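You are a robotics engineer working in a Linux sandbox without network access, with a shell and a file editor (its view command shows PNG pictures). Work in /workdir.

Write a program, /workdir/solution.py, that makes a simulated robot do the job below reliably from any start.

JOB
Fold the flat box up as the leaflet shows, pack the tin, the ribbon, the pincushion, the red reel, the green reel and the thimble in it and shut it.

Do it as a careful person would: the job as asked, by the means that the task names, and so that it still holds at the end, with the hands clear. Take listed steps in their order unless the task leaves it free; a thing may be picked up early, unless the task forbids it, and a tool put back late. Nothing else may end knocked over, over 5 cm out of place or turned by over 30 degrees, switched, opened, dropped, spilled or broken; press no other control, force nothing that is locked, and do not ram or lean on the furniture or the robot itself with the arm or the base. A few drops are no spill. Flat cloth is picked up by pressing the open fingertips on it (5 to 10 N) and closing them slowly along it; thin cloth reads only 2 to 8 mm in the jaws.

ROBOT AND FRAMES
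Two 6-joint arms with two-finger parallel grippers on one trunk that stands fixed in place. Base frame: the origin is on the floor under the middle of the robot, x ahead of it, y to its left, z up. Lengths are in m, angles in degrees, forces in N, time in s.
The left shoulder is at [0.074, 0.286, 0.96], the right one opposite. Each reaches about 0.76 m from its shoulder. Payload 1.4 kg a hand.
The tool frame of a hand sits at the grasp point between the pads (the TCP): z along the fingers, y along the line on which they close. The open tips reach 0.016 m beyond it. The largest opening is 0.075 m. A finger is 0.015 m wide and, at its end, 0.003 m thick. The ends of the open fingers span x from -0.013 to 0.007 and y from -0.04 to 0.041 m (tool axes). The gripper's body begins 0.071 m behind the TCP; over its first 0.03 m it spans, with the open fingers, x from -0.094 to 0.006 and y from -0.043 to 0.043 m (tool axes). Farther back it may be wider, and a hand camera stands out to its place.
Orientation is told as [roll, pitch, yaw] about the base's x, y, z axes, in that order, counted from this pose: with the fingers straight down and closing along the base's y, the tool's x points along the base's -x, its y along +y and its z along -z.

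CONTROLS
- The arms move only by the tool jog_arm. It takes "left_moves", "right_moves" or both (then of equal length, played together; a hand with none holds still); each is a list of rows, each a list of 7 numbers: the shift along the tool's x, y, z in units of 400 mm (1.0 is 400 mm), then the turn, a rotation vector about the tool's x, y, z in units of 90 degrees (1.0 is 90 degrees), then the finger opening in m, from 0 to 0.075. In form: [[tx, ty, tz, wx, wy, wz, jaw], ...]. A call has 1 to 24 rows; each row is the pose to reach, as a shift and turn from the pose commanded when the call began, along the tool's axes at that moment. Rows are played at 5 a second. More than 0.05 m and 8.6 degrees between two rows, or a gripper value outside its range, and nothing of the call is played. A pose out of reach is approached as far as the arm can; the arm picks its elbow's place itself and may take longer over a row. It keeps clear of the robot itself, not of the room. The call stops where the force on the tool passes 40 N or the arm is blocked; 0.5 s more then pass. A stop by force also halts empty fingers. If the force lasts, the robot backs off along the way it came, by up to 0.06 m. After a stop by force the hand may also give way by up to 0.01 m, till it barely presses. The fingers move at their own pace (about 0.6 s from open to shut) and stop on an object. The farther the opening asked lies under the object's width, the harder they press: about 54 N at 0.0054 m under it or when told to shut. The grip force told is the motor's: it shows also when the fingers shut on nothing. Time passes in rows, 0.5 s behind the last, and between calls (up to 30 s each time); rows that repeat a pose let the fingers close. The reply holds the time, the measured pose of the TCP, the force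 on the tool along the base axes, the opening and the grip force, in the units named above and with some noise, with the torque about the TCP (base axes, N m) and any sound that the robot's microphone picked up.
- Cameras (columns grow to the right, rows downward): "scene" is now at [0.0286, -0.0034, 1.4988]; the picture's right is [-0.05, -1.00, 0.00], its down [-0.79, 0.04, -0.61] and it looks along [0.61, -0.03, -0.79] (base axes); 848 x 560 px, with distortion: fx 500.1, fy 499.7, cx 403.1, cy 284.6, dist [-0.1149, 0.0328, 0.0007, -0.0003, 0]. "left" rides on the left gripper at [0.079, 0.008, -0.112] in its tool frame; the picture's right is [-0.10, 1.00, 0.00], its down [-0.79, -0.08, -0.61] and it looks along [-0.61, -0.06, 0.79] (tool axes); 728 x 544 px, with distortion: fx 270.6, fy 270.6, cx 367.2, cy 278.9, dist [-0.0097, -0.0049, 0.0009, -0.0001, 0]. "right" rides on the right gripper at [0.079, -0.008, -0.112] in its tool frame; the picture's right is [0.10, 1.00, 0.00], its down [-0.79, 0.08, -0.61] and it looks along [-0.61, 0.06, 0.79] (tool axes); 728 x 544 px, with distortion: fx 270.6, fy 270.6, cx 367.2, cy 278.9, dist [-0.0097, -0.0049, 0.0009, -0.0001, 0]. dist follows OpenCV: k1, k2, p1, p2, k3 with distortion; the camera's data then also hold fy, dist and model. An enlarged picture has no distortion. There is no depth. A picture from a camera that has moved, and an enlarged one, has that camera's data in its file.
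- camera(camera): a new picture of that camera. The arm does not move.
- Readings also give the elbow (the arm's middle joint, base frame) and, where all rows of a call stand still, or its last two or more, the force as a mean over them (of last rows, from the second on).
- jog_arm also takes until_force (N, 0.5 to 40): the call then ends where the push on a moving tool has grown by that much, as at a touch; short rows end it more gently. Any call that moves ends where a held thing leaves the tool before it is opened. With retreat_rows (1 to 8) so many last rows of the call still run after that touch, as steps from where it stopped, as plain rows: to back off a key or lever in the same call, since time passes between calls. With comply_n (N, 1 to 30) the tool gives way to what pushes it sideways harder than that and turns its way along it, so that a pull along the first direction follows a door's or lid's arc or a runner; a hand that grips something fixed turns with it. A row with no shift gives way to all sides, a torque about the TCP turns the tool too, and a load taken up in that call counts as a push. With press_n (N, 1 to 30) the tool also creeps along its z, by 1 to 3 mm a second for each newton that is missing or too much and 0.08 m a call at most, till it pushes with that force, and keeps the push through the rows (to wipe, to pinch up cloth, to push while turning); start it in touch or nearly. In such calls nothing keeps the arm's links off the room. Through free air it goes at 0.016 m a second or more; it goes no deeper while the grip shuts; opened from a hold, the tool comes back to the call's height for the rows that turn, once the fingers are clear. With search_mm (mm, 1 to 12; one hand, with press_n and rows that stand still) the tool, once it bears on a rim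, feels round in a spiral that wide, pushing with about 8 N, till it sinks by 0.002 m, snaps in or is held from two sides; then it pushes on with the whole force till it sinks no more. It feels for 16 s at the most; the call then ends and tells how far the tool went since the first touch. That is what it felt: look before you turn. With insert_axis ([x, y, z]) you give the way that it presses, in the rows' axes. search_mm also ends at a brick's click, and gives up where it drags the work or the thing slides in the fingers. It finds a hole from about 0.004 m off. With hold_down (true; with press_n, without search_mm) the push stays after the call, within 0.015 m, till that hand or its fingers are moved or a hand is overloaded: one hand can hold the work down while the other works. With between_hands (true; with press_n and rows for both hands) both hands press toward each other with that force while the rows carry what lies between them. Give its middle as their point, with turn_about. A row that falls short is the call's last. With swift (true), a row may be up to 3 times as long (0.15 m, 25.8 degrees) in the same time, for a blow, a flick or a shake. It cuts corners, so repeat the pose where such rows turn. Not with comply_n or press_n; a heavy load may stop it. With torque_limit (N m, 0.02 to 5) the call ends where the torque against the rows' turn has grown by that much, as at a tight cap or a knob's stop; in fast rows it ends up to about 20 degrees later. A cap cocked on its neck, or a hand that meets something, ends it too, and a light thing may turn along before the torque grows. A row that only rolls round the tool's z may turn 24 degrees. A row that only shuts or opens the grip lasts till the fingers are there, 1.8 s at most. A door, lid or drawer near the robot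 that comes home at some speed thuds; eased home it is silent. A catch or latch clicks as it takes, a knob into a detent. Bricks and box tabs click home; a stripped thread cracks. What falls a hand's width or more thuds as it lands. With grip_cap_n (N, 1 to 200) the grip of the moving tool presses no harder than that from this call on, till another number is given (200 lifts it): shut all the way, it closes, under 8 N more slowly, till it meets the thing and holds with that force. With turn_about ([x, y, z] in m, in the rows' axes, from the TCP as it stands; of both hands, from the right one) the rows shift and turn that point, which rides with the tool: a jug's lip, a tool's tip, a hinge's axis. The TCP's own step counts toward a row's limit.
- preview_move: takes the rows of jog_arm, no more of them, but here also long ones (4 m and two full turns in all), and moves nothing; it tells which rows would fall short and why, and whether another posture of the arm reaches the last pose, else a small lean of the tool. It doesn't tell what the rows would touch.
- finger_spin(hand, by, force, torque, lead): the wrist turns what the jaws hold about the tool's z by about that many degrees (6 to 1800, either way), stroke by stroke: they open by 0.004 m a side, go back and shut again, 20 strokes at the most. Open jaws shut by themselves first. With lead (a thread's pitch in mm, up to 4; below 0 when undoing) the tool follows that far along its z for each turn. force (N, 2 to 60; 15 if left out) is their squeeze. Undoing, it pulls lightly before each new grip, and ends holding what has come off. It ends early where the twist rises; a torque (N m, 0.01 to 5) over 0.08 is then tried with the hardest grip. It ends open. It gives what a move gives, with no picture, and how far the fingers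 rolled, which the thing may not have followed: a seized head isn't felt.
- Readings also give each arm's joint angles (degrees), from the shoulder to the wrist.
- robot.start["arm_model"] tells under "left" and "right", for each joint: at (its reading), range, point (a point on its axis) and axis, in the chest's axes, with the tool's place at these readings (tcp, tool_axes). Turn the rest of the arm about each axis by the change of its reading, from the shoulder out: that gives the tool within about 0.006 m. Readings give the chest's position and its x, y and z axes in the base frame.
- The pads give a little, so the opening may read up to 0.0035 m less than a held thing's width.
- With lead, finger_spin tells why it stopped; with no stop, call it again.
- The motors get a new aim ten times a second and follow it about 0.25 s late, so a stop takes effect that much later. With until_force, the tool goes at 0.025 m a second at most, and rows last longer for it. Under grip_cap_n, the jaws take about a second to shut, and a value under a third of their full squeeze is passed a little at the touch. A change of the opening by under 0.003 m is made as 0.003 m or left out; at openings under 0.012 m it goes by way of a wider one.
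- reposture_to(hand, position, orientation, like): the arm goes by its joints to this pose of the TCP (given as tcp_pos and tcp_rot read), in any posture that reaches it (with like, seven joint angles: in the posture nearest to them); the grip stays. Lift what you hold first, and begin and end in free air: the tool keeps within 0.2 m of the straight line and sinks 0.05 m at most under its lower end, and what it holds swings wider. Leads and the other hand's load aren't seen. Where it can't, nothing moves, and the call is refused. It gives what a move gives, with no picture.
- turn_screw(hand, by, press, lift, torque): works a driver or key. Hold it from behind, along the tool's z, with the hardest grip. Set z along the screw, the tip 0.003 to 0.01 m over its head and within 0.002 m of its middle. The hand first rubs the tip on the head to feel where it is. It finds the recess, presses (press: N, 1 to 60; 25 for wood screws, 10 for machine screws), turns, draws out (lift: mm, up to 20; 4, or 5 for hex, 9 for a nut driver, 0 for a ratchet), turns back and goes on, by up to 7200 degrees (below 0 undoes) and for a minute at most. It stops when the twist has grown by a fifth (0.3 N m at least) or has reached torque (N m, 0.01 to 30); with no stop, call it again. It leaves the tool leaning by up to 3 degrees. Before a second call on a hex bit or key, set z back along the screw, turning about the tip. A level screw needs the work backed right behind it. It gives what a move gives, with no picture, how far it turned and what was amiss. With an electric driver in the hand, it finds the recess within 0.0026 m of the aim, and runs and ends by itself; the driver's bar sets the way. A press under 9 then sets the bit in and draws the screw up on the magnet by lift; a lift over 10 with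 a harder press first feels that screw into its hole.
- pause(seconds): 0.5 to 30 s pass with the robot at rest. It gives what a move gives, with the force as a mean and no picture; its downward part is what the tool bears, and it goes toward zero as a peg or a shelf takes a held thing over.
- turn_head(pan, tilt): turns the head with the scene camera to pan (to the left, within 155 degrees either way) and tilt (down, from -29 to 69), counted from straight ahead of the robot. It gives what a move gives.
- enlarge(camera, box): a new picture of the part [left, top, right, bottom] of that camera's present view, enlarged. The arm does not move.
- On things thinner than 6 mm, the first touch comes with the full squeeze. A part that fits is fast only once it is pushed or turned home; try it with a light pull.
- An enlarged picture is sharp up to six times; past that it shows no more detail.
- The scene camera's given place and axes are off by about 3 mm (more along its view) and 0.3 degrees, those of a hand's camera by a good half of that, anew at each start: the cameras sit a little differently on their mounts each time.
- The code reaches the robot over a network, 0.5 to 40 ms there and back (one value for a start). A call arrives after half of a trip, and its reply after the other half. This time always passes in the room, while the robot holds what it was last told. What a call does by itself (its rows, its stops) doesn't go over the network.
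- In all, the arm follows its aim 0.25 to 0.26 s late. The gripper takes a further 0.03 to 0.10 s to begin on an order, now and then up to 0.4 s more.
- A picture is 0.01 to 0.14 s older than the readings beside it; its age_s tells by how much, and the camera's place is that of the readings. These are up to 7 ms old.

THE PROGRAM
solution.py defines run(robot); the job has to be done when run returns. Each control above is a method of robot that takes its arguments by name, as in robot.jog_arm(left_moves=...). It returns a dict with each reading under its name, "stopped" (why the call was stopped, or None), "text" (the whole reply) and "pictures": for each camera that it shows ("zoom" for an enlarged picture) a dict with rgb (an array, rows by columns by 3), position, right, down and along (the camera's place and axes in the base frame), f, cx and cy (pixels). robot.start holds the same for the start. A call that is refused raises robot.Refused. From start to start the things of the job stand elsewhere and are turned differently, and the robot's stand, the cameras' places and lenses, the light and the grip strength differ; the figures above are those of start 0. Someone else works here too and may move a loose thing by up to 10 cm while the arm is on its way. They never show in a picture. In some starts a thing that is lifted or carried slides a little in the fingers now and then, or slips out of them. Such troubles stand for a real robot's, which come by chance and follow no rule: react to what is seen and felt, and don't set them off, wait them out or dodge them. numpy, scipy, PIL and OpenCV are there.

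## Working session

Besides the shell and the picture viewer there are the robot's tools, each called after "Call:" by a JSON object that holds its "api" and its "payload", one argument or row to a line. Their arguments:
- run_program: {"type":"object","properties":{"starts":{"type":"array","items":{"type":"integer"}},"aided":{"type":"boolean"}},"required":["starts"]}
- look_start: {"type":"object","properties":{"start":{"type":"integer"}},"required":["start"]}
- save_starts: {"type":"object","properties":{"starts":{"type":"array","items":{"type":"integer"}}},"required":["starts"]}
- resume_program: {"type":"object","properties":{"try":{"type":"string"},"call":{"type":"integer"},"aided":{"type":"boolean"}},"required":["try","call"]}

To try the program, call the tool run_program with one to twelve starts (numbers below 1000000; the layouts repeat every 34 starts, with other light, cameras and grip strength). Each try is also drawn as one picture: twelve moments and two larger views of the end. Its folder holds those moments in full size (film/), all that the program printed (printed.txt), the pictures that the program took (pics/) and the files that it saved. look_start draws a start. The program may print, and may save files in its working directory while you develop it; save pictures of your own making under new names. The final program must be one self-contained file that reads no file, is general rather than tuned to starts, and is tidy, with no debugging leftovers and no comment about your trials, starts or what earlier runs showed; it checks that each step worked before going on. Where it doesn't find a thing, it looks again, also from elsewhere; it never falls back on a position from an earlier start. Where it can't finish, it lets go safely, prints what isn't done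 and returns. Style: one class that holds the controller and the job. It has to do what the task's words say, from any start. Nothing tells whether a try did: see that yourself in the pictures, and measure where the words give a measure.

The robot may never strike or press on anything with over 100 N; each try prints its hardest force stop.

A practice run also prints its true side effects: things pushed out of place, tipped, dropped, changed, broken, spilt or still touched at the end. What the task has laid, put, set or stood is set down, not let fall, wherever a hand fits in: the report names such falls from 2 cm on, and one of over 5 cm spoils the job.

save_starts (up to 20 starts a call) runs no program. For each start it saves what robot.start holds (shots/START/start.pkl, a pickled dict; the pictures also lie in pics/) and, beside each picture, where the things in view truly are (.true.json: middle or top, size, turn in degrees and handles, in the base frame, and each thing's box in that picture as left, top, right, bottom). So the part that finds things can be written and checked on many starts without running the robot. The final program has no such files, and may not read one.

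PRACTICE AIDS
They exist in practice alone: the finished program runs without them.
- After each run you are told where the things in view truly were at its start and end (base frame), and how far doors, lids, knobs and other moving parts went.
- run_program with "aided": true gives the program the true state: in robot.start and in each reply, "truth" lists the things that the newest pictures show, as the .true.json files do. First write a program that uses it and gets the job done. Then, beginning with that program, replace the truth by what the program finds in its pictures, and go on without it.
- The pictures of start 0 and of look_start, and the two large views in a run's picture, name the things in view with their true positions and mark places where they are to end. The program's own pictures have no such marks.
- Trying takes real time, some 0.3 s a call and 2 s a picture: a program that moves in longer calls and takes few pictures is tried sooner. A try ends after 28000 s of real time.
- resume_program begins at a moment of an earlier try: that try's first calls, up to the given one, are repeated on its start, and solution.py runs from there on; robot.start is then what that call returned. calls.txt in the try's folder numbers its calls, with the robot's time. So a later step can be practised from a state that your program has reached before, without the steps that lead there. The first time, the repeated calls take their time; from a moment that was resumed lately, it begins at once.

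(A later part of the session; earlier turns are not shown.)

```bash
cd /workdir && cat p1b_pic.py p3_see.py
```

```text
def slab(outline):
    """Points along a panel's edges, the edges' directions, and the planes that bound the panel."""
    corners = np.c_[outline, np.zeros(len(outline))]
    points, directions = [], []
    for a, b in zip(corners, np.roll(corners, 1, 0)):
        count = int(np.linalg.norm(b - a) / 5)
        points += [a + (b - a) * (k + 0.5) / count + Z * z for k in range(count) for z in (0, CARD)]
        directions += [unit(b - a)] * 2 * count
    planes = ConvexHull(np.vstack([corners, corners + Z * CARD])).equations
    return np.array(points), np.array(directions), np.unique(planes.round(5), axis=0)


def carried(name):
    """The panel and all that hang on it."""
    return [name] + [other for child, panel in PANELS.items() if panel[0] == name for other in carried(child)]


SLABS = {name: slab(panel[3]) for name, panel in PANELS.items()}
CREASES = list(PANELS)[1:]
OWNERS = np.concatenate([[name] * len(SLABS[name][0]) for name in PANELS])


def interior(name, margin=9):
    """Points all over a panel that keep a margin from its edges."""
    points = grid(np.array([0, 50, CARD / 2]), 250, 10).reshape(-1, 3)
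    upright = SLABS[name][2][SLABS[name][2][:, 2] == 0]
    return points[(points @ upright[:, :3].T + upright[:, 3]).max(1) < -margin]


def covered(frames, eye, rays):
    """Which of the rays from the eye meet one of these panels."""
    result = np.zeros(len(rays), bool)
    for name, frame in frames.items():
        planes = SLABS[name][2] @ inverse(frame)
        slopes = planes[:, :3] @ rays.T + 1e-12
        lengths = -(planes @ np.r_[eye, 1])[:, None] / slopes
        result |= np.where(slopes < 0, lengths, 0).max(0) < np.where(slopes > 0, lengths, np.inf).min(0)
    return result


# What is estimated from pictures, in mm and degrees: the errors of the cameras' mounts, the joints' offsets,
# the errors of the arms' stands, the box's place and turn, and the creases' angles.
MOUNTS = {LEFT: slice(0, 6), RIGHT: slice(6, 12), SCENE: slice(12, 18)}
OFFSETS = {LEFT: slice(18, 24), RIGHT: slice(24, 30)}
STANDS = {LEFT: slice(30, 36), RIGHT: slice(36, 42)}
PLACE, ANGLES = slice(42, 46), slice(46, 46 + len(CREASES))
TABLE = 740
GUESS = np.r_[[0] * 18, [0, 0.7, 0.7, 0, 0, 0] * 2, [0, 0, 0, 0, -0.9, 0] * 2, 420, 160, TABLE, 0, [0] * len(CREASES)]
DOUBT = np.r_[[0.9, 0.9, 2.5, 0.15, 0.15, 0.15] * 2, 3, 3, 6, 0.3, 0.3, 0.3, [0.5, 0.5, 0.7, 3, 2, 3] * 2,
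              [99, 99, 99, 0.25, 0.4, 0.1] * 2, 50, 50, 0.7, 10, [0.3] * len(CREASES)]
WOBBLE = np.array([1.2, 1.2, 1.2, 0.25, 0.25, 0.25])        # what is off anew in each picture


def small(motion):
    """The pose of a shift and a rotation vector in degrees."""
    return pose(motion[:3], rotation(np.radians(motion[3:])))


def pixels(view, points):
    """Where points of the camera's frame lie in the picture."""
    depth = np.maximum(points[..., 2], 1)
    x, y = points[..., 0] / depth, points[..., 1] / depth
    k1, k2, p1, p2, k3 = view.lens
    r = np.minimum(x * x + y * y, 3)
    scale = 1 + r * (k1 + r * (k2 + r * k3)) + 2 * (p1 * y + p2 * x)
    return np.stack([x * scale + p2 * r, y * scale + p1 * r], -1) * view.focal + view.centre


def sample(image, at):
    return cv2.remap(image, np.clip(at, -9, 9999).astype(np.float32), None, cv2.INTER_LINEAR)


def tints(rgb):
    """The smoothed picture, and each pixel's warmth and greenness."""
    smooth = cv2.GaussianBlur(rgb.astype(np.float32), (0, 0), 1) + 2
    red, green, blue = np.log(smooth).transpose(2, 0, 1)
    return smooth, np.dstack([red - blue, green - (red + blue) / 2])


def table_tint(rgb):
    """The tint of the bluest large area."""
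    smooth, tint = tints(rgb)
    tint = tint[smooth.max(2) > 45]
    warmth = np.percentile(tint[:, 0], 5)
    for _ in range(3):
        warmth, greenness = np.median(tint[np.abs(tint[:, 0] - warmth) < 0.12], axis=0)
    return np.array([warmth, greenness])


def colours(rgb, table):
    """Each pixel's tint relative to the table, what speaks for card (1) or table (-1), and a contrast
    that steps up from table to card."""
    smooth, tint = tints(rgb)
    tint -= table
    plain = (np.abs(tint[..., 1]) < 0.22) & (smooth.max(2) > 22)
    evidence = plain * (1.0 * (np.abs(tint[..., 0] - 0.95) < 0.33) - (np.abs(tint[..., 0]) < 0.2))
    contrast = smooth[..., 0] - np.exp(table[0] + 0.42) * smooth[..., 2]
    return tint, evidence.astype(np.float32), contrast.astype(np.float32)


def grid(centre, reach, step):
    """Points of a level square; x grows with the column and y with the row."""
    x, y = np.meshgrid(*[np.arange(-(reach // step), reach // step + 1) * step] * 2)
    return centre + np.dstack([x, y, 0 * x])


def thing(radius, height, shown, middle, warmth, greenness, grasp, slot, heading=90):
    """A round thing. The part of it whose tint lies in these ranges has the radius shown and its middle that high.
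    The fingertips take it at the height grasp, and they set it down at its slot in the box with that heading."""
    return SimpleNamespace(radius=radius, height=height, shown=shown, middle=middle, grasp=grasp,
                           tints=np.transpose([warmth, greenness]), slot=np.r_[slot, 0], heading=heading)


THINGS = {'tin': thing(24, 20, 24, 10, (-3, -0.3), (-0.5, 0.1), 13, (-42, 28)),
          'ribbon': thing(23, 20, 23, 11, (1.2, 4), (0.22, 2), 13, (0, -18)),
          'pincushion': thing(23, 28, 21, 14, (0.4, 1.15), (-0.8, -0.24), 12, (42, 28)),
          'red reel': thing(16, 30, 16, 16, (1.12, 4), (-2, -0.38), 17, (-50, -22)),
          'green reel': thing(16, 30, 16, 16, (-1, 0.65), (0.33, 2), 17, (50, -22)),
          'thimble': thing(9, 23, 7, 16, (0.22, 0.6), (-0.12, 0.12), 13, (0, 30), 0)}


def hand_balls(jaw):
    """Balls (x, y, z, radius) that cover fingers, gripper and camera, in the fingertips' frame."""
    finger = [(0, 2, -4, 6), (-5, 4, -20, 10), (-5, 7, -42, 13), (-29, 7, -44, 13)]
    finger += [(x, 12, -70, 14) for x in (-5, -27, -49, -71)]
    balls = [(x, side * (jaw / 2 + y), z, radius) for x, y, z, radius in finger for side in (1, -1)]
    balls += [(x, y, -96, 16) for x in (-7, -41, -75) for y in (-29, 0, 29)]
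    balls += [(-41, 0, z, 31) for z in (-117, -142, -167)]
    return np.array(balls + [(93, 0, -134, 18), (58, 0, -139, 8), (23, 0, -139, 8)])


def hand_hulls(jaw):
    """The corners of each finger and of the gripper's body, in the fingertips' frame."""
    finger = [(x, y, 4) for x in (-9, 9) for y in (-1, 4)] + [(x, y, -74) for x in (-86, 11) for y in (-1, 28)]
    body = [(x, y, z) for x in (-94, 11) for y in (-50, 50) for z in (-74, -110)]
    return [(finger + jaw / 2 * Y) * (1, side, 1) for side in (1, -1)] + [np.array(body)]


def trunk_gaps(frame, balls):
    """How far the balls are ahead of the trunk and above or below it, and how far the arm's guard keeps them."""
    x, _, z = apply(frame, balls[:, :3]).T
    kept = balls[:, 3] + np.where(balls[:, 2] > -74, 10, 22) * (balls[:, 0] <= 0)
    return x - TRUNK[0], np.abs(z - np.clip(z, *TRUNK[1:])), kept


def off_trunk(frame, gap=14):
    """The fingertip pose (base frame), moved forward as far as the hand needs to pass the robot's trunk."""
    ahead, above, kept = trunk_gaps(frame, hand_balls(OPEN))
    room = (kept + gap) ** 2 - above ** 2
    return shift(x=max(0, np.where(room > 0, np.sqrt(np.abs(room)) - ahead, 0).max())) @ frame


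    # ---------------------------------------------------------------- seeing the box

    def adopt(self, belief):
        """Takes these estimates for the present ones."""
        self.belief = belief
        self.offset = {hand: np.radians(belief[OFFSETS[hand]]) for hand in HANDS}
        self.stand = {hand: small(belief[STANDS[hand]]) for hand in HANDS}
        self.box = shift(*belief[PLACE][:3]) @ turn(Z, belief[PLACE][3])
        self.angles = dict(zip(CREASES, belief[ANGLES]))

    def trust(self, hand):
        """Takes into account that an arm's errors leave its fingertips within some millimetres of their reading
        when they point straight down ahead of the shoulder."""
        frame, jacobian = self.forward(hand, np.radians([0, 35, 85, 50, 90, 0]))
        rows = np.zeros((3, len(self.belief)))
        rows[:, OFFSETS[hand]] = np.radians(jacobian[:3])
        rows[:, STANDS[hand]] = np.c_[np.eye(3), np.radians(np.cross(frame[:3, 3], np.eye(3)))]
        gain = self.spread @ rows.T @ np.linalg.inv(rows @ self.spread @ rows.T + 2.2 ** 2 * np.eye(3))
        self.spread -= gain @ rows @ self.spread
        self.adopt(self.belief - gain @ rows @ self.belief)

    def expect(self, angles, doubt):
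        """Puts new guesses in the place of these creases' estimates."""
        for name, angle in angles.items():
            index = ANGLES.start + CREASES.index(name)
            self.belief[index] = angle
            self.spread[index] = self.spread[:, index] = 0
            self.spread[index, index] = doubt ** 2
        self.adopt(self.belief)

    def view(self, camera, picture):
        """A picture with its camera's data and what its colours tell; the hand's own parts tell nothing."""
        read = pose(np.multiply(picture['position'], 1000),
                    Rotation.from_matrix(np.c_[picture['right'], picture['down'], picture['along']]).as_matrix())
        view = SimpleNamespace(camera=camera, wobble=np.zeros(6), rgb=picture['rgb'],
                               lens=np.array(picture.get('dist', np.zeros(5))),
                               focal=np.array([picture['f'], picture.get('fy', picture['f'])]),
                               centre=np.array([picture['cx'], picture['cy']]))
        view.joints = self.joints(camera) if camera in HANDS else None
        view.carrier = self.forward(camera, view.joints)[0] if camera in HANDS else pose(read[:3, 3])
        view.mount = inverse(view.carrier) @ read
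        if camera not in self.tints:
            self.tints[camera] = table_tint(view.rgb)
        view.tint, view.evidence, view.contrast = colours(view.rgb, self.tints[camera])
        if camera in HANDS:
            for corners in hand_hulls(self.width(camera)):
                outline = cv2.convexHull(pixels(view, apply(inverse(view.mount), corners)).astype(np.int32))
                cv2.fillConvexPoly(view.evidence, outline, 0)
        return view

    def look(self, camera):
        return self.view(camera, self.call('camera', camera=camera)['pictures'][camera])

    def close_up(self, corner, opposite):
        """An enlarged picture of the space between two points of the base frame."""
        points = np.array(np.meshgrid(*zip(corner, opposite))).reshape(3, -1).T
        at = self.seen_at(self.overview, points)
        box = np.clip([at.min(0), at.max(0)], 0, self.overview.rgb.shape[1::-1]).ravel()
        return self.view(SCENE, self.call('enlarge', camera=SCENE, box=box.tolist())['pictures']['zoom'])

    def eye(self, view):
        """The camera's true pose in the base frame, the pose of what carries it, and that one's Jacobian."""
        carrier, jacobian = view.carrier, None
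        if view.camera in HANDS:
            carrier, jacobian = self.actual(view.camera, view.joints)
        return carrier @ small(view.wobble) @ view.mount @ small(self.belief[MOUNTS[view.camera]]), carrier, jacobian

    def panels(self, **angles):
        """The panels' poses in the base frame, with any creases named here at other angles."""
        return {name: self.box @ frame for name, frame in folded({**self.angles, **angles}).items()}

    def seen_at(self, view, points):
        """Where points of the base frame lie in the picture."""
        return pixels(view, apply(inverse(self.eye(view)[0]), points))

    def search(self, view, reach, turns):
        """Finds the box within reach and these turns of where it was, by its shape as seen on the table."""
        eye, step, half = self.eye(view)[0][:3, 3], 3, 110
        seen = sample(view.evidence, self.seen_at(view, apply(self.box, grid(ZERO, half * step + reach, step))))
        shape = covered(self.panels(), eye, apply(self.box, grid(ZERO, half * step, step)).reshape(-1, 3) - eye)
        shape = shape.reshape(2 * half + 1, -1).astype(np.float32)
        found = []
        for angle in turns:
            turned = cv2.warpAffine(shape, cv2.getRotationMatrix2D((half, half), -float(angle), 1), shape.shape)
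            _, score, _, corner = cv2.minMaxLoc(cv2.matchTemplate(seen, turned, cv2.TM_CCORR))
            found.append((score / shape.sum(), angle, np.subtract(corner, reach // step) * step))
        score, angle, offset = max(found, key=lambda entry: entry[0])
        if score < 0.2:
            raise Failed('the box is not in the picture')
        yaw = (self.belief[PLACE][3] + angle + 180) % 360 - 180
        self.belief[PLACE] = *apply(self.box, np.r_[offset, 0]), yaw
        self.adopt(self.belief)

    def scan(self, views, name, angles):
        """Tries a crease at these angles and takes the one that explains the pictures best."""
        scores, moving = np.zeros(len(angles)), carried(name)
        trials = [self.panels(**{name: angle}) for angle in angles]
        for view in views:
            eye = self.eye(view)[0]
            rows, columns = 3 * np.array(np.nonzero(view.evidence[::3, ::3]))
            at = np.c_[columns, rows]
            flat = cv2.undistortPoints(((at - view.centre) / view.focal)[:, None], np.eye(3), view.lens)
            rays = np.c_[flat[:, 0], np.ones(len(rows))] @ eye[:3, :3].T
            swept = pixels(view, np.vstack([apply(inverse(eye) @ frames[other], SLABS[other][0])
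                                            for frames in trials for other in moving]))
            near = np.all((at > swept.min(0)) & (at < swept.max(0)), axis=1)
            near[near] = ~covered({other: frame for other, frame in trials[0].items() if other not in moving},
                                  eye[:3, 3], rays[near])
            rays, evidence = rays[near], view.evidence[rows[near], columns[near]]
            scores += [evidence[covered({other: frames[other] for other in moving}, eye[:3, 3], rays)].sum()
                       for frames in trials]
        best = angles[np.argmax(scores - 0.15 * np.abs(angles - self.angles[name]))]
        self.expect({name: best}, 10)

    def edges(self, view, span):
        """How far the box's outline against the table lies from where it is expected, at many points, and
        how that changes with the estimates and with the picture's wobble."""
        eye, carrier, jacobian = self.eye(view)
        frames, origin = self.panels(), eye[:3, 3]
        points = np.vstack([apply(frames[name], SLABS[name][0]) for name in PANELS])
        normals = np.cross(np.vstack([SLABS[name][1] @ frames[name][:3, :3].T for name in PANELS]), points - origin)
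        normals /= np.linalg.norm(normals, axis=1)[:, None]
        ahead, behind = [covered(frames, origin, points + side * normals - origin) for side in (0.3, -0.3)]
        normals[ahead] *= -1
        keep = (ahead != behind) & ~covered(frames, origin, points + 5 * normals - origin)
        points, normals, owners = points[keep], normals[keep], OWNERS[keep]
        steps = np.arange(-span - 3, span + 3.1, 0.5)
        size = np.linalg.norm(points - origin, axis=1) / view.focal[0]
        at = pixels(view, apply(inverse(eye), points[:, None] + (size[:, None] * steps)[..., None] * normals[:, None]))
        contrast, evidence = sample(view.contrast, at), sample(view.evidence, at)
        strength = (contrast[:, 4:-8] - contrast[:, 8:-4]) * np.exp(-0.5 * (steps[6:-6] / span) ** 2 * (span > 5))
        strength *= (np.maximum(evidence[:, :-12], evidence[:, 3:-9]) > 0.5) & (evidence[:, 12:] < -0.5)
        keep = strength.max(1) > 0
        misses = (steps[6:-6][strength.argmax(1)] * size)[keep]
        points, normals, owners = points[keep], normals[keep], owners[keep]

        def levers(frame):
            return np.c_[normals @ frame[:3, :3], np.radians(np.cross(points - frame[:3, 3], normals) @ frame[:3, :3])]
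        rows = np.zeros((len(points), len(self.belief)))
        rows[:, MOUNTS[view.camera]] = -levers(eye)
        if view.camera in HANDS:
            per_degree = np.vstack([np.radians(jacobian[:3]), jacobian[3:]])
            rows[:, OFFSETS[view.camera]] = -levers(pose(carrier[:3, 3])) @ per_degree
            rows[:, STANDS[view.camera]] = -levers(pose())
        rows[:, PLACE] = levers(pose(self.box[:3, 3]))[:, [0, 1, 2, 5]]
        for index, name in enumerate(CREASES, ANGLES.start):
            _, point, out, _ = PANELS[name]
            lever = levers(frames[name] @ shift(*point + Z * CARD / 2))[:, 3:] @ np.cross(out, Z)
            rows[:, index] = lever * np.isin(owners, carried(name))
        view.debug = at[:, len(steps) // 2], keep, misses  # DEV
        return misses, rows, -levers(carrier)

    def fit(self, views, spans=(24, 14, 8, 4, 4)):
        """Updates all estimates from the pictures. Tells how many points of the outline agree with each."""
        count = len(self.belief)
        known = block_diag(np.linalg.inv(self.spread), np.diag(np.tile(WOBBLE, len(views)) ** -2))
        first, moved = self.belief.copy(), np.zeros(len(known))
        for view in views:
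            view.wobble = np.zeros(6)
        for span in spans:
            misses, rows, wobbles = zip(*[self.edges(view, span) for view in views])
            rows, all_misses = np.c_[np.vstack(rows), block_diag(*wobbles)], np.concatenate(misses)
            step = np.zeros(len(known))
            for width in np.geomspace(span, span / 5, 8):
                weighted = rows.T * (0.7 / (1 + ((all_misses - rows @ step) / width) ** 2) ** 2 * (4 / span) ** 2)
                information = known + weighted @ rows
                step = np.linalg.solve(information, weighted @ all_misses - known @ moved)
            moved += step
            self.adopt(first + moved[:count])
            for view, wobble in zip(views, moved[count:].reshape(-1, 6)):
                view.wobble = wobble
        self.spread = np.linalg.inv(information)[:count, :count]
        return [int((np.abs(miss) < 1.5).sum()) for miss in misses]

    def conflicts(self, view):
        """At how many points the picture shows the table where card should be."""
        eye, points = self.eye(view)[0][:3, 3], []
        for name, frame in self.panels().items():
            inner = apply(frame, interior(name))
            points.append(inner[np.abs((inner - eye) @ frame[:3, 2]) > 0.4 * np.linalg.norm(inner - eye, axis=1)])
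        table = cv2.erode((view.evidence < -0.8).astype(np.uint8), np.ones((5, 5)))
        return int(sample(table, self.seen_at(view, np.vstack(points))[None]).sum())

    def loosen(self, length, degrees):
        """Allows for the box having shifted and its creases having moved."""
        self.spread[PLACE, PLACE] += np.diag([length, length, 0, length / 3]) ** 2
        self.spread[ANGLES, ANGLES] += np.diag(np.where(self.belief[ANGLES] > 5, degrees, degrees / 4)) ** 2

    def survey(self, hands, ranges):
        """Measures where the box is and how its creases stand, from the head and these hands; the named
        creases may lie anywhere in their ranges."""
        middle = apply(self.box, (0, 50, 0))
        views = [self.close_up(middle - (250, 330, 0), middle + (250, 330, 60))] + [self.look(hand) for hand in hands]
        self.search(views[0], 120, np.arange(-33, 34, 3))
        self.loosen(10, 4)
        spread = self.spread.copy()
        for _ in range(2 if ranges else 1):
            self.spread = spread.copy()
            for name, (low, high) in ranges.items():
                self.scan(views, name, np.arange(low, high, 3))
            agreeing = sum(self.fit(views))
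        if agreeing < 60:
            raise Failed('the box does not look as it should')
        return views

    def glance(self, hand):
        """Checks and refines the box's place from a hand that is about to touch it."""
        view = self.look(hand)
        if self.conflicts(view) > 20:
            raise Failed('the box is not where it was')
        self.loosen(2, 1)
        self.fit([view], (8, 4, 4))

    # ---------------------------------------------------------------- seeing the table and the things

    def measure_table(self):
        """Finds the table's free top, its near edge and the foot of the leaflet's stand."""
        self.cells = grid(np.array([500, 100, TABLE]), 450, 5)
        eye = self.eye(self.overview)[0][:3, 3]
        top = sample(self.overview.evidence, self.seen_at(self.overview, self.cells)) < -0.5
        top |= covered(self.panels(), eye, self.cells.reshape(-1, 3) - eye).reshape(top.shape)
        top = cv2.morphologyEx(np.pad(top, 12).astype(np.uint8), cv2.MORPH_CLOSE, np.ones((17, 17)))[12:-12, 12:-12]
        x, y = self.cells[0, :, 0], self.cells[:, 0, 1]
        self.edge = np.percentile(x[top[(y > -80) & (y < 400)].argmax(1)], 80) + 8
        beyond = (top[(y > 60) & (y < 480)] == 0) & (x > self.edge + 200) | (x == x[-1])
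        self.leaflet = np.percentile(x[beyond.argmax(1)], 3)
        self.room = cv2.distanceTransform(top * (x > self.edge).astype(np.uint8), cv2.DIST_L2, 5) * 5
        self.easel = self.cells[(self.room == 0) & (np.abs(x - self.leaflet - 75) < 80) & (y[:, None] > -20)][::3]

    def space(self, points):
        """How far points of the base frame are from the rim of the table's free top."""
        column, row = np.clip(np.rint((points - self.cells[0, 0])[..., :2] / 5), 0, len(self.room) - 1).astype(int).T
        return self.room[row, column]

    def spot(self, view, name, centre, reach):
        """Where the thing stands within reach of centre, or None."""
        item, step = THINGS[name], 1.5
        points = grid(np.r_[centre[:2], self.box[2, 3] + item.middle], reach + 50, step)
        at = self.seen_at(view, points)
        tint, light = sample(view.tint, at), sample(view.rgb, at).max(2)
        ground = sample(view.evidence, at) < -0.5
        own = np.all((tint > item.tints[0]) & (tint < item.tints[1]), axis=2) & (light > 20)
        if name == 'thimble':
            own &= light > 0.45 * np.median(light[ground] if ground.any() else light)
        own = cv2.morphologyEx(own.astype(np.uint8), cv2.MORPH_OPEN, np.ones((3, 3)))
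        _, labels, stats, _ = cv2.connectedComponentsWithStats(cv2.morphologyEx(own, cv2.MORPH_CLOSE, np.ones((3, 3))))
        found = []
        for label in np.flatnonzero(stats[1:, cv2.CC_STAT_AREA] * step ** 2 > item.shown ** 2) + 1:
            hull = cv2.convexHull(cv2.findNonZero((labels == label).astype(np.uint8)))
            moments = cv2.moments(hull)
            place = points[0, 0] + np.array([moments['m10'], moments['m01'], 0]) * step / moments['m00']
            slant = unit(place - self.eye(view)[0][:3, 3])
            stretch = -2 * (item.height - item.middle) * np.hypot(*slant[:2]) / slant[2]
            expected = item.shown * (np.pi * item.shown + 2 * stretch)
            filled = cv2.fillConvexPoly(np.zeros_like(own), hull, 1)
            around = cv2.dilate(filled, np.ones((15, 15))) > cv2.dilate(filled, np.ones((7, 7)))
            size = filled.sum() * step ** 2 / expected
            score = min(size, 1 / size) * min(1, 1.3 * own[filled > 0].mean())
            if name == 'thimble':
                score *= ground[around].mean() * min(1, 0.5 * filled.sum() / cv2.minEnclosingCircle(hull)[1] ** 2)
            if score > 0.25 and np.abs(place - centre)[:2].max() < reach and self.space(place) > 0:
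                found.append((score, place - Z * item.middle))
        return max(found, key=lambda entry: entry[0])[1] if found else None
```

```bash
cd /workdir && sed -n 1,200p p4_job.py; cat dev.py
```

```text
    # ---------------------------------------------------------------- trying and checking

    def back_out(self, hand):
        """Frees a hand from whatever it touches, backing out along the fingers."""
        self.unload(hand)
        if hand == RIGHT and self.held:
            self.put_back()
        if self.jaw[hand] < self.width(hand) - 1:
            self.grip(hand, self.width(hand) + 16)
        if self.aim(hand)[2, 3] < 100:
            self.move(hand, key(self.over(self.aim(hand) @ shift(z=-45), 0)), slack=25)

    def let_go(self):
        for hand in HANDS:
            for _ in range(3):
                try:
                    self.back_out(hand)
                    break
                except Failed as trouble:
                    print(f'letting go: {trouble}')

    def inspect(self, ranges=None):
        """Steps back with both hands and surveys the box."""
        for hand in HANDS:
            self.unload(hand)
        middle = shift(*np.clip(self.box[:3, 3], (350, 60, 0), (460, 240, 999)))
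        for hand in HANDS:
            self.look_from(hand, middle @ WATCH[hand])
        self.survey(HANDS, ranges or {})

    def succeeds(self, task, step, *arguments):
        """Runs a step; if it fails, says why and frees the hands."""
        try:
            step(*arguments)
            return True
        except Failed as trouble:
            print(f'{task}: {trouble}')
            self.let_go()
            return False

    def attempt(self, task, done, action, check, tries=5):
        """Repeats an action, which is told the number of the try, until the check shows the task done."""
        for count in range(tries):
            if done():
                return
            self.succeeds(task, action, count)
            if not any(self.succeeds(task, check) for _ in range(3)):
                raise Failed(f'{task} could not be checked')
        if not done():
            raise Failed(f'{task} did not work')

    def find_blank(self):
        """Looks for the blank from the head, which is turned elsewhere if need be."""
        for pan, tilt in HEAD_TURNS:
            self.call('turn_head', pan=pan, tilt=tilt)
            self.overview = self.look(SCENE)
            with suppress(Failed):
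                self.search(self.overview, 270, np.arange(-180, 180, 4))
                return self.survey((), {})
            del self.tints[SCENE]
        raise Failed('the blank is not to be seen')

    def get_bearings(self):
        """Finds the blank and the table, and from views of the blank how far the arms are off their readings."""
        for hand in HANDS:
            self.relax(hand)
        for hand in HANDS:
            self.park(hand)
        for _ in range(3):
            self.find_blank()
            views = []
            for hand in HANDS:
                for target in GAUGE[hand]:
                    self.look_from(hand, target)
                    views.append(self.look(hand))
                self.park(hand)
            if self.conflicts(self.look(SCENE)) < 6:
                for index, view in enumerate(views):
                    self.fit([view], (48, 36, 24, 14, 8, 4, 4)[2 * bool(index % len(GAUGE[LEFT])):])
                self.measure_table()
                return self.choose_places()
        raise Failed('the blank does not lie still')

    def choose_places(self):
        """Where the box is to lie: its x for work on its far side, on its near side, for tipping it over its near
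        side, which then has to lie on the table, and for the rest; and its y for work on the tray and on the lid."""
        self.middle = max(390, self.edge + 95)
        self.far = min(self.middle, self.leaflet - 185, max(400, self.edge + 70))
        self.near = max(self.middle, min(404, self.leaflet - 145))
        self.inside = max(self.near, self.edge + 144)
        self.tray_y, self.lid_y = np.array([226, 100]) - (self.middle - 390) * np.array([0.6, 1])

    # ---------------------------------------------------------------- handling card

    def hold(self, x, y, force, heading, least, roll):
        """Presses the card on the table with the shut right fingers, which point toward the heading."""
        for lean in range(least, 56, 5):
            target = slanted((x, y, CARD), heading, lean, roll)
            target = shift(z=bulge(target[:3, :3], -Z)) @ target
            if self.reaches(RIGHT, shift(*level(heading) * 15) @ target):
                break
        self.descend(RIGHT, shift(z=14) @ target, 0)
        self.settle(RIGHT, 3)
        self.move(RIGHT, key(target, rows=3), key(target, force=-Z * force, rows=4))

    def pinch(self, hand, target, jaw=50, thick=CARD):
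        """Takes a standing panel by its faces from above."""
        self.descend(hand, target, jaw, 85)
        self.settle(hand, 2.5)
        width = self.grip(hand, 0)
        if not thick - 2.5 < width < thick + 3.5:
            raise Failed(f'the {hand} hand holds {width:.1f} mm instead of the card')

    def release(self, hand, jaw=30):
        """Lets go of a standing panel."""
        self.unload(hand)
        self.grip(hand, jaw)
        self.rise(hand, 45)

    def lift_edge(self, crease, out, width, push, lean, camera=Y):
        """Raises a panel from the table: one left finger presses on its edge and takes it up by friction."""
        def at(angle, inward, down=0, clear=ZERO, rows=1):
            along, normal = swung(out, angle)
            tip = crease + (Z - normal) * CARD / 2 + along * width - Z * ramp(angle, 28, 0, 48, 8, 72, 16)
            force = normal * ramp(angle, 0, 0, 10, 2.5, 30, 2) - out * inward - Z * down
            return one_finger(tip + clear, out, lean, 50, force, 0, rows, camera)
        self.descend(LEFT, *at(0, 0, clear=8 * out + 12 * Z)[:2])
        self.settle(LEFT)
        pressing = self.load[RIGHT][2] * Z
        self.move(RIGHT, key(self.aim(RIGHT), force=pressing + push / 3 * out, rows=2), rest=0)
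        self.move(LEFT, at(0, 0, 10, 5 * out, 4), at(0, 0, 5, 5 * out), at(0, 6.5, 5, rows=4), at(0, 6.5, 12, rows=3))
        self.move(LEFT, at(0, push, rows=3), *[at(angle, push * ramp(angle, 44, 1, 66, 0.4))
                                               for angle in (3, 7, 12, 18, 24, 30, 36, 42, 48, 54, 60, 66)])
        self.show('lift')  # DEV
        self.move(LEFT, at(50, 0, clear=10 * out + 5 * Z, rows=5))

    def tip_up(self, hand, holder, sign, degrees):
        """Tips what the hand has pinched over one side of the base, where the holder keeps a panel flat."""
        arc = [key(turn(Y, sign * angle, sign * SIDE * X) @ self.aim(hand)) for angle in np.linspace(0, degrees, 10)]
        self.move(hand, *arc, rest=12)
        self.show('tipped', hand)  # DEV
        self.move(hand, *arc[:-4:-1], rest=0)
        aside = self.over(shift(x=20 * sign) @ self.aim(holder), 25)
        self.move(holder, key(self.aim(holder), rows=3), key(aside), rest=0)
        self.move(hand, *arc[-4::-1], rest=2)
        self.release(hand)

    def overfold(self, name, along_crease, width, last, hard=0, steep=0, tilt=25, camera=Y):
        """Pushes a partly raised panel far past upright, so that it springs back to about upright. The finger
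        follows the edge's arc, with the force that the crease asks for; hard is added near the end. There the
        push turns downward by steep, so as not to slide off a narrow panel."""
        _, point, out, _ = PANELS[name]
        crease, angle = point + along_crease * np.abs(np.cross(Z, out)), np.clip(self.angles[name] - 2, 15, 50)
        first_depth = min(18, width * sin(angle) - ramp(angle, 15, 1, 22, 4))

        def at(angle, force=0, clear=ZERO, rows=1):
            along, normal = swung(out, angle)
            depth = ramp(angle, 45, first_depth, 68, 19, 90, 17, 120, 14)
            tip = crease + (Z - normal) * CARD / 2 + along * width - depth * (Z if angle < 90 else along)
            push = swung(out, angle + ramp(angle, 135, 0, 157, steep))[1] * force * ramp(angle, 15, 0.3, 70, 1)
            push -= out * (force > 0) * ramp(angle, 40, 4, 70, 0)
            lean, jaw = ramp(angle, 70, 7, 110, 0), ramp(angle, 84, 50, 120, 30)
            return one_finger(tip + Z * 7 * sin(tilt) + clear, out, lean, jaw, push, tilt, rows, camera)
        self.descend(LEFT, *at(angle, 0, 12 * out + 18 * Z)[:2])
        self.settle(LEFT, 2.5)
        force, upright = 2.7, min(95, last - 15)
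        self.move(LEFT, at(angle, 0, 8 * out + 2 * Z, 4), at(angle, rows=2), at(angle, force, rows=3),
                  *[at(a, force) for a in np.linspace(angle, upright, 14)])
        self.show('upright')  # DEV
        angle, steps = upright, ((112, 0.4), (128, 0.4), (142, 0.4 + hard / 2)) if last > 142 else ()
        for goal, more in (*steps, (last, 0.5 + hard / 2), (last, 0), (last, 0)):
            normal = swung(out, angle)[1]
            lag = (self.aim(LEFT) - self.where(LEFT))[:3, 3] @ normal
            force = np.clip(force + more + np.clip(0.7 * lag / self.compliance(LEFT, normal), -3, 2.5), 1, 16)
            self.move(LEFT, *[at(a, force) for a in np.linspace(angle, goal, 4)[1:]], rest=2)
            angle = goal
        self.call('pause', seconds=2)
        self.show('over')  # DEV
        self.unload(LEFT)
        self.move(LEFT, *[at(a) for a in np.linspace(last, last * 0.6 - 18, 7)])

    def raise_panel(self, name, start, finish, last, least, wanted):
        """Starts a crease and folds it until it rests at the least angle or more."""
        def action(count):
            nonlocal last, pushed
            if self.angles[name] < 9:
                return start(count)
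            if pushed and self.angles[name] > least - 22:
                last = min(168, last + min(7, (wanted - self.angles[name]) / 0.9))
            finish(last)
            pushed = True
        pushed = False
        self.attempt(f'folding the {name}', lambda: self.angles[name] >= least, action,
                     lambda: self.inspect({name: (0, 125), **{ear: (-54, 10) for ear in carried(name)[1:]}}), 9)

    # ---------------------------------------------------------------- moving the box

    def assume(self, place):
        """Takes the box to have arrived at this pose."""


import pickle, base64, time, zlib, builtins, traceback, copy
np.set_printoptions(precision=1, suppress=True, linewidth=200, legacy='1.25')
TRACE=[];OUT=[]
def say(*a): OUT.append(' '.join(map(str,a)))
def print(*a): say('!!',*[str(x)[:160] for x in a])
NAMES={'right side':'far side','left side':'near side','back wall':'back','front wall':'front','wall top':'top','inner wall':'inner','lid':'lid','lid flap':'flap','right lid wing':'far wing','left lid wing':'near wing'}
NAMES.update({f'{a} {e} ear':f'{b} {e} ear' for a,b in(('right','far'),('left','near')) for e in('back','front')})
def short(n): return ''.join(w[0] for w in n.split()) if ' ' in n else n[:3]
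def conv(b,S):
    if len(b)==len(DOUBT): return b.copy(),S.copy()
    i=np.r_[18:30,0:18,42:len(DOUBT)];B=np.zeros(len(DOUBT));B[i]=b;C=np.eye(len(DOUBT))*1e-4;C[np.ix_(i,i)]=S;return B,C
class Dev(BoxPacker):
    def __init__(s, robot):
        s.log=[];s.ckpt={};s.count=0;s.truth={};s.tally=[]
        if SAVED:
            s.__dict__.update(pickle.loads(zlib.decompress(base64.b64decode(SAVED))));s.robot=robot;s.state.update(robot.start);s.tally=[]
            b,s.spread=conv(s.belief,s.spread);s.adopt(b)
        else:
            BoxPacker.__init__(s, robot)
    def call(s, name, **k):
        t0=s.state['clock'];r=BoxPacker.call(s, name, **k);s.count+=1
        if name=='jog_arm' and not r.get('stopped') and 0<s.state['clock']-t0<len(k.get('left_moves') or k['right_moves'])*.2+.3: OUT.append('   SHORT %d %s'%(s.count,r['text'][:700].replace('\n',' | ')))
        if r.get('heard'): say('   heard',r['heard'],s.count)
        if r.get('stopped'): say('   stopped',r['stopped'],s.count)
        if name in('jog_arm','pause') and 'left' in s.goal and 'right' in s.goal:
            TRACE.append('%d %s '%(s.count,name[0])+' '.join(s.hand(h)+' q'+str(np.degrees(s.joints(h)).round().astype(int)).replace('  ',' ') for h in HANDS if h+'_moves' in k)+(' STOP' if r['stopped'] else ''))
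        if r.get('pictures') and name in('camera','enlarge'):
            s.truth.update({t['name'].replace('flat box ',''):dict(t,count=s.count) for t in r.get('truth') or []})
            s.log.append(dict(pic={a:b for a,b in list(r['pictures'].values())[0].items() if a!='rgb'},cam=k['camera'],truth=r.get('truth'),count=s.count,belief=s.belief.copy(),spread=s.spread.copy(),tints=dict(s.tints),state={a:b for a,b in s.state.items() if a not in('pictures','truth','text','arm_model')}))
        return r
    def restate(s,h):
        if 'left' in s.goal and 'right' in s.goal: say('   restate',s.hand(h))
        return BoxPacker.restate(s,h)
    def mark(s, name):
        d={k:v for k,v in s.__dict__.items() if k not in('robot','log','ckpt')};d['state']={a:b for a,b in s.state.items() if a not in('pictures','truth','text')};d['sounds']=[]
        if 'overview' in d: o=d['overview']=copy.copy(s.overview);o.tint=o.evidence=o.contrast=o.debug=None;o.rgb=0*o.rgb
        s.ckpt[name]=(s.count,zlib.compress(pickle.dumps(d)));say('#',name,s.count,'t%.0f'%s.state['clock']);s.step=name
    def true(s,since): return {NAMES[n]:t['now'] for n,t in s.truth.items() if 'now' in t and t['count']>since}
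    def off(s,since):
        t=s.truth.get('flat box')
        return np.r_[apply(inverse(s.box),np.multiply(t['centre'],1000)),(t['yaw']-s.belief[PLACE][3]+180)%360-180,t['tilt']] if t and t['count']>since else None
    def hand(s,h):
        return '%s(%.0f,%.0f,%.1f) e(%.0f,%.0f,%.0f) w%.1f f(%.0f,%.0f,%.0f)'%(h[0],*s.where(h)[:3,3],*(s.where(h)-s.aim(h))[:3,3],s.width(h),*s.state[h+'_contact_force'])
    def show(s, tag, cam=LEFT):
        n=s.count
        if cam and SHOW: s.call('camera',camera=cam)
        o=s.off(n);say('  ',s.count,tag,*[s.hand(h) for h in([cam] if cam else HANDS)],*['%s=%.0f'%(short(k),v) for k,v in s.true(n).items() if abs(v-s.angles[k])>4],'' if o is None else 'box(%.0f,%.0f,%.0f y%.0f t%.0f)'%tuple(o))
    def survey(s,hands,ranges):
        n=s.count;v=BoxPacker.survey(s,hands,ranges);s.log[-1]['survey']=(len(v),ranges);T=s.true(n);o=s.off(n)
        bad=[k for k in T if abs(T[k]-s.angles[k])>12]
        say(' ',s.count,'S (%.0f,%.0f,%.1f)'%tuple(s.belief[PLACE][[0,1,3]]),'' if o is None else 'off(%.0f,%.0f,%.0f y%.1f)'%tuple(o[:4]),*['%s=%.0f/%.0f%s'%(short(k),a,T.get(k,np.nan),'??'*(k in bad)) for k,a in s.angles.items() if k in ranges or abs(a-T.get(k,a))>4],'c',[s.conflicts(x) for x in v])
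        if bad: s.tally.append('?'+','.join(map(short,bad)))
        if HELP:
            for k in bad: s.expect({k:T[k]},3)
        return v
    def glance(s,hand):
        n=s.count;b=s.belief[PLACE].copy();w=s.where(hand)[:3,3];BoxPacker.glance(s,hand);o=s.off(n);s.log[-1]['glance']=1
        say(' ',s.count,'g',hand[0],s.where(hand)[:3,3]-w,'' if o is None else 'off(%.0f,%.0f,%.0f y%.1f)'%tuple(o[:4]))
    def find_things(s):
        n=s.count;BoxPacker.find_things(s)
        say(' ',s.count,'things',*['%s%s'%(k[:3],None if k not in s.places else s.places[k][:2].round().astype(int) if k not in s.truth else (s.places[k]-np.multiply(s.truth[k]['centre'],1000))[:2].round().astype(int)) for k in THINGS if k not in s.packed],*['in:%s%s'%(k[:3],(turn(Z,-s.truth['flat box']['yaw'])[:3,:3]@np.subtract(s.truth[k]['centre'],s.truth['flat box']['centre'])*1000).round().astype(int)) for k in list(s.packed)[-1:] if k in s.truth and 'flat box' in s.truth])
    def approach(s,name,place,*a):
        w=BoxPacker.approach(s,name,place,*a);say('   way',name,place[:2].round(),w.slant,w.short,'jaw',w.jaw,'room %.0f'%w.room,'head %.0f'%np.degrees(np.arctan2(w.ahead[1],w.ahead[0])));return w
    def spot(s,view,name,centre,reach):
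        p=BoxPacker.spot(s,view,name,centre,reach)
        if reach==130: say('   seen',None if p is None else (p-centre)[:2])
        return p
    def attempt(s,task,done,action,check,tries=5):
        def act(c):
            say(' >',task,c,s.count)
            if c>(task.startswith('plac') or task.endswith(('side','wing','flap'))): s.tally.append(short(task.split(' the ')[-1])+str(c))
            if c>=MOST+4*task.startswith(('plac','mak')): raise KeyboardInterrupt(task)
            action(c)
        BoxPacker.attempt(s,task,done,act,check,tries)
    def get_bearings(s):
        BoxPacker.get_bearings(s);say('  edge %.0f leaflet %.0f far %.0f near %.0f'%(s.edge,s.leaflet,s.far,s.near),s.belief[12:30],s.off(0))
KEYS='bear room place far near ears front fw nw flap back pack shut'.split()
def run(robot):
    d=Dev(robot);t=time.time();end='done'
    try:
        go=START is None
        for name,step in (STEPS(d) if STEPS else zip(KEYS,[b for a,b in d.steps()])):
            go=go or name==START
            if go:
                d.mark(name)
                if name==STOP: break
                step()
        else: d.mark('end');[d.park(h,170) for h in HANDS];d.call('pause',seconds=30);d.show('late',SCENE and RIGHT)
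    except (Failed,KeyboardInterrupt) as e: end='FAILED '+str(e)[:120];say(end)
    except Exception: end=traceback.format_exc()[-700:];say(end)
    finally:
        open('dev.txt','w').write('\n'.join(OUT)+'\n');pickle.dump(TRACE,open('trace.pkl','wb'));pickle.dump(d.log,open('log.pkl','wb'));pickle.dump(d.ckpt,open('ckpt.pkl','wb'))
    builtins.print(d.step,end,*d.tally,'|',sum(o.startswith('!!') for o in OUT),'troubles, %d calls %.0f s'%(d.count,time.time()-t))
STEPS=None
```

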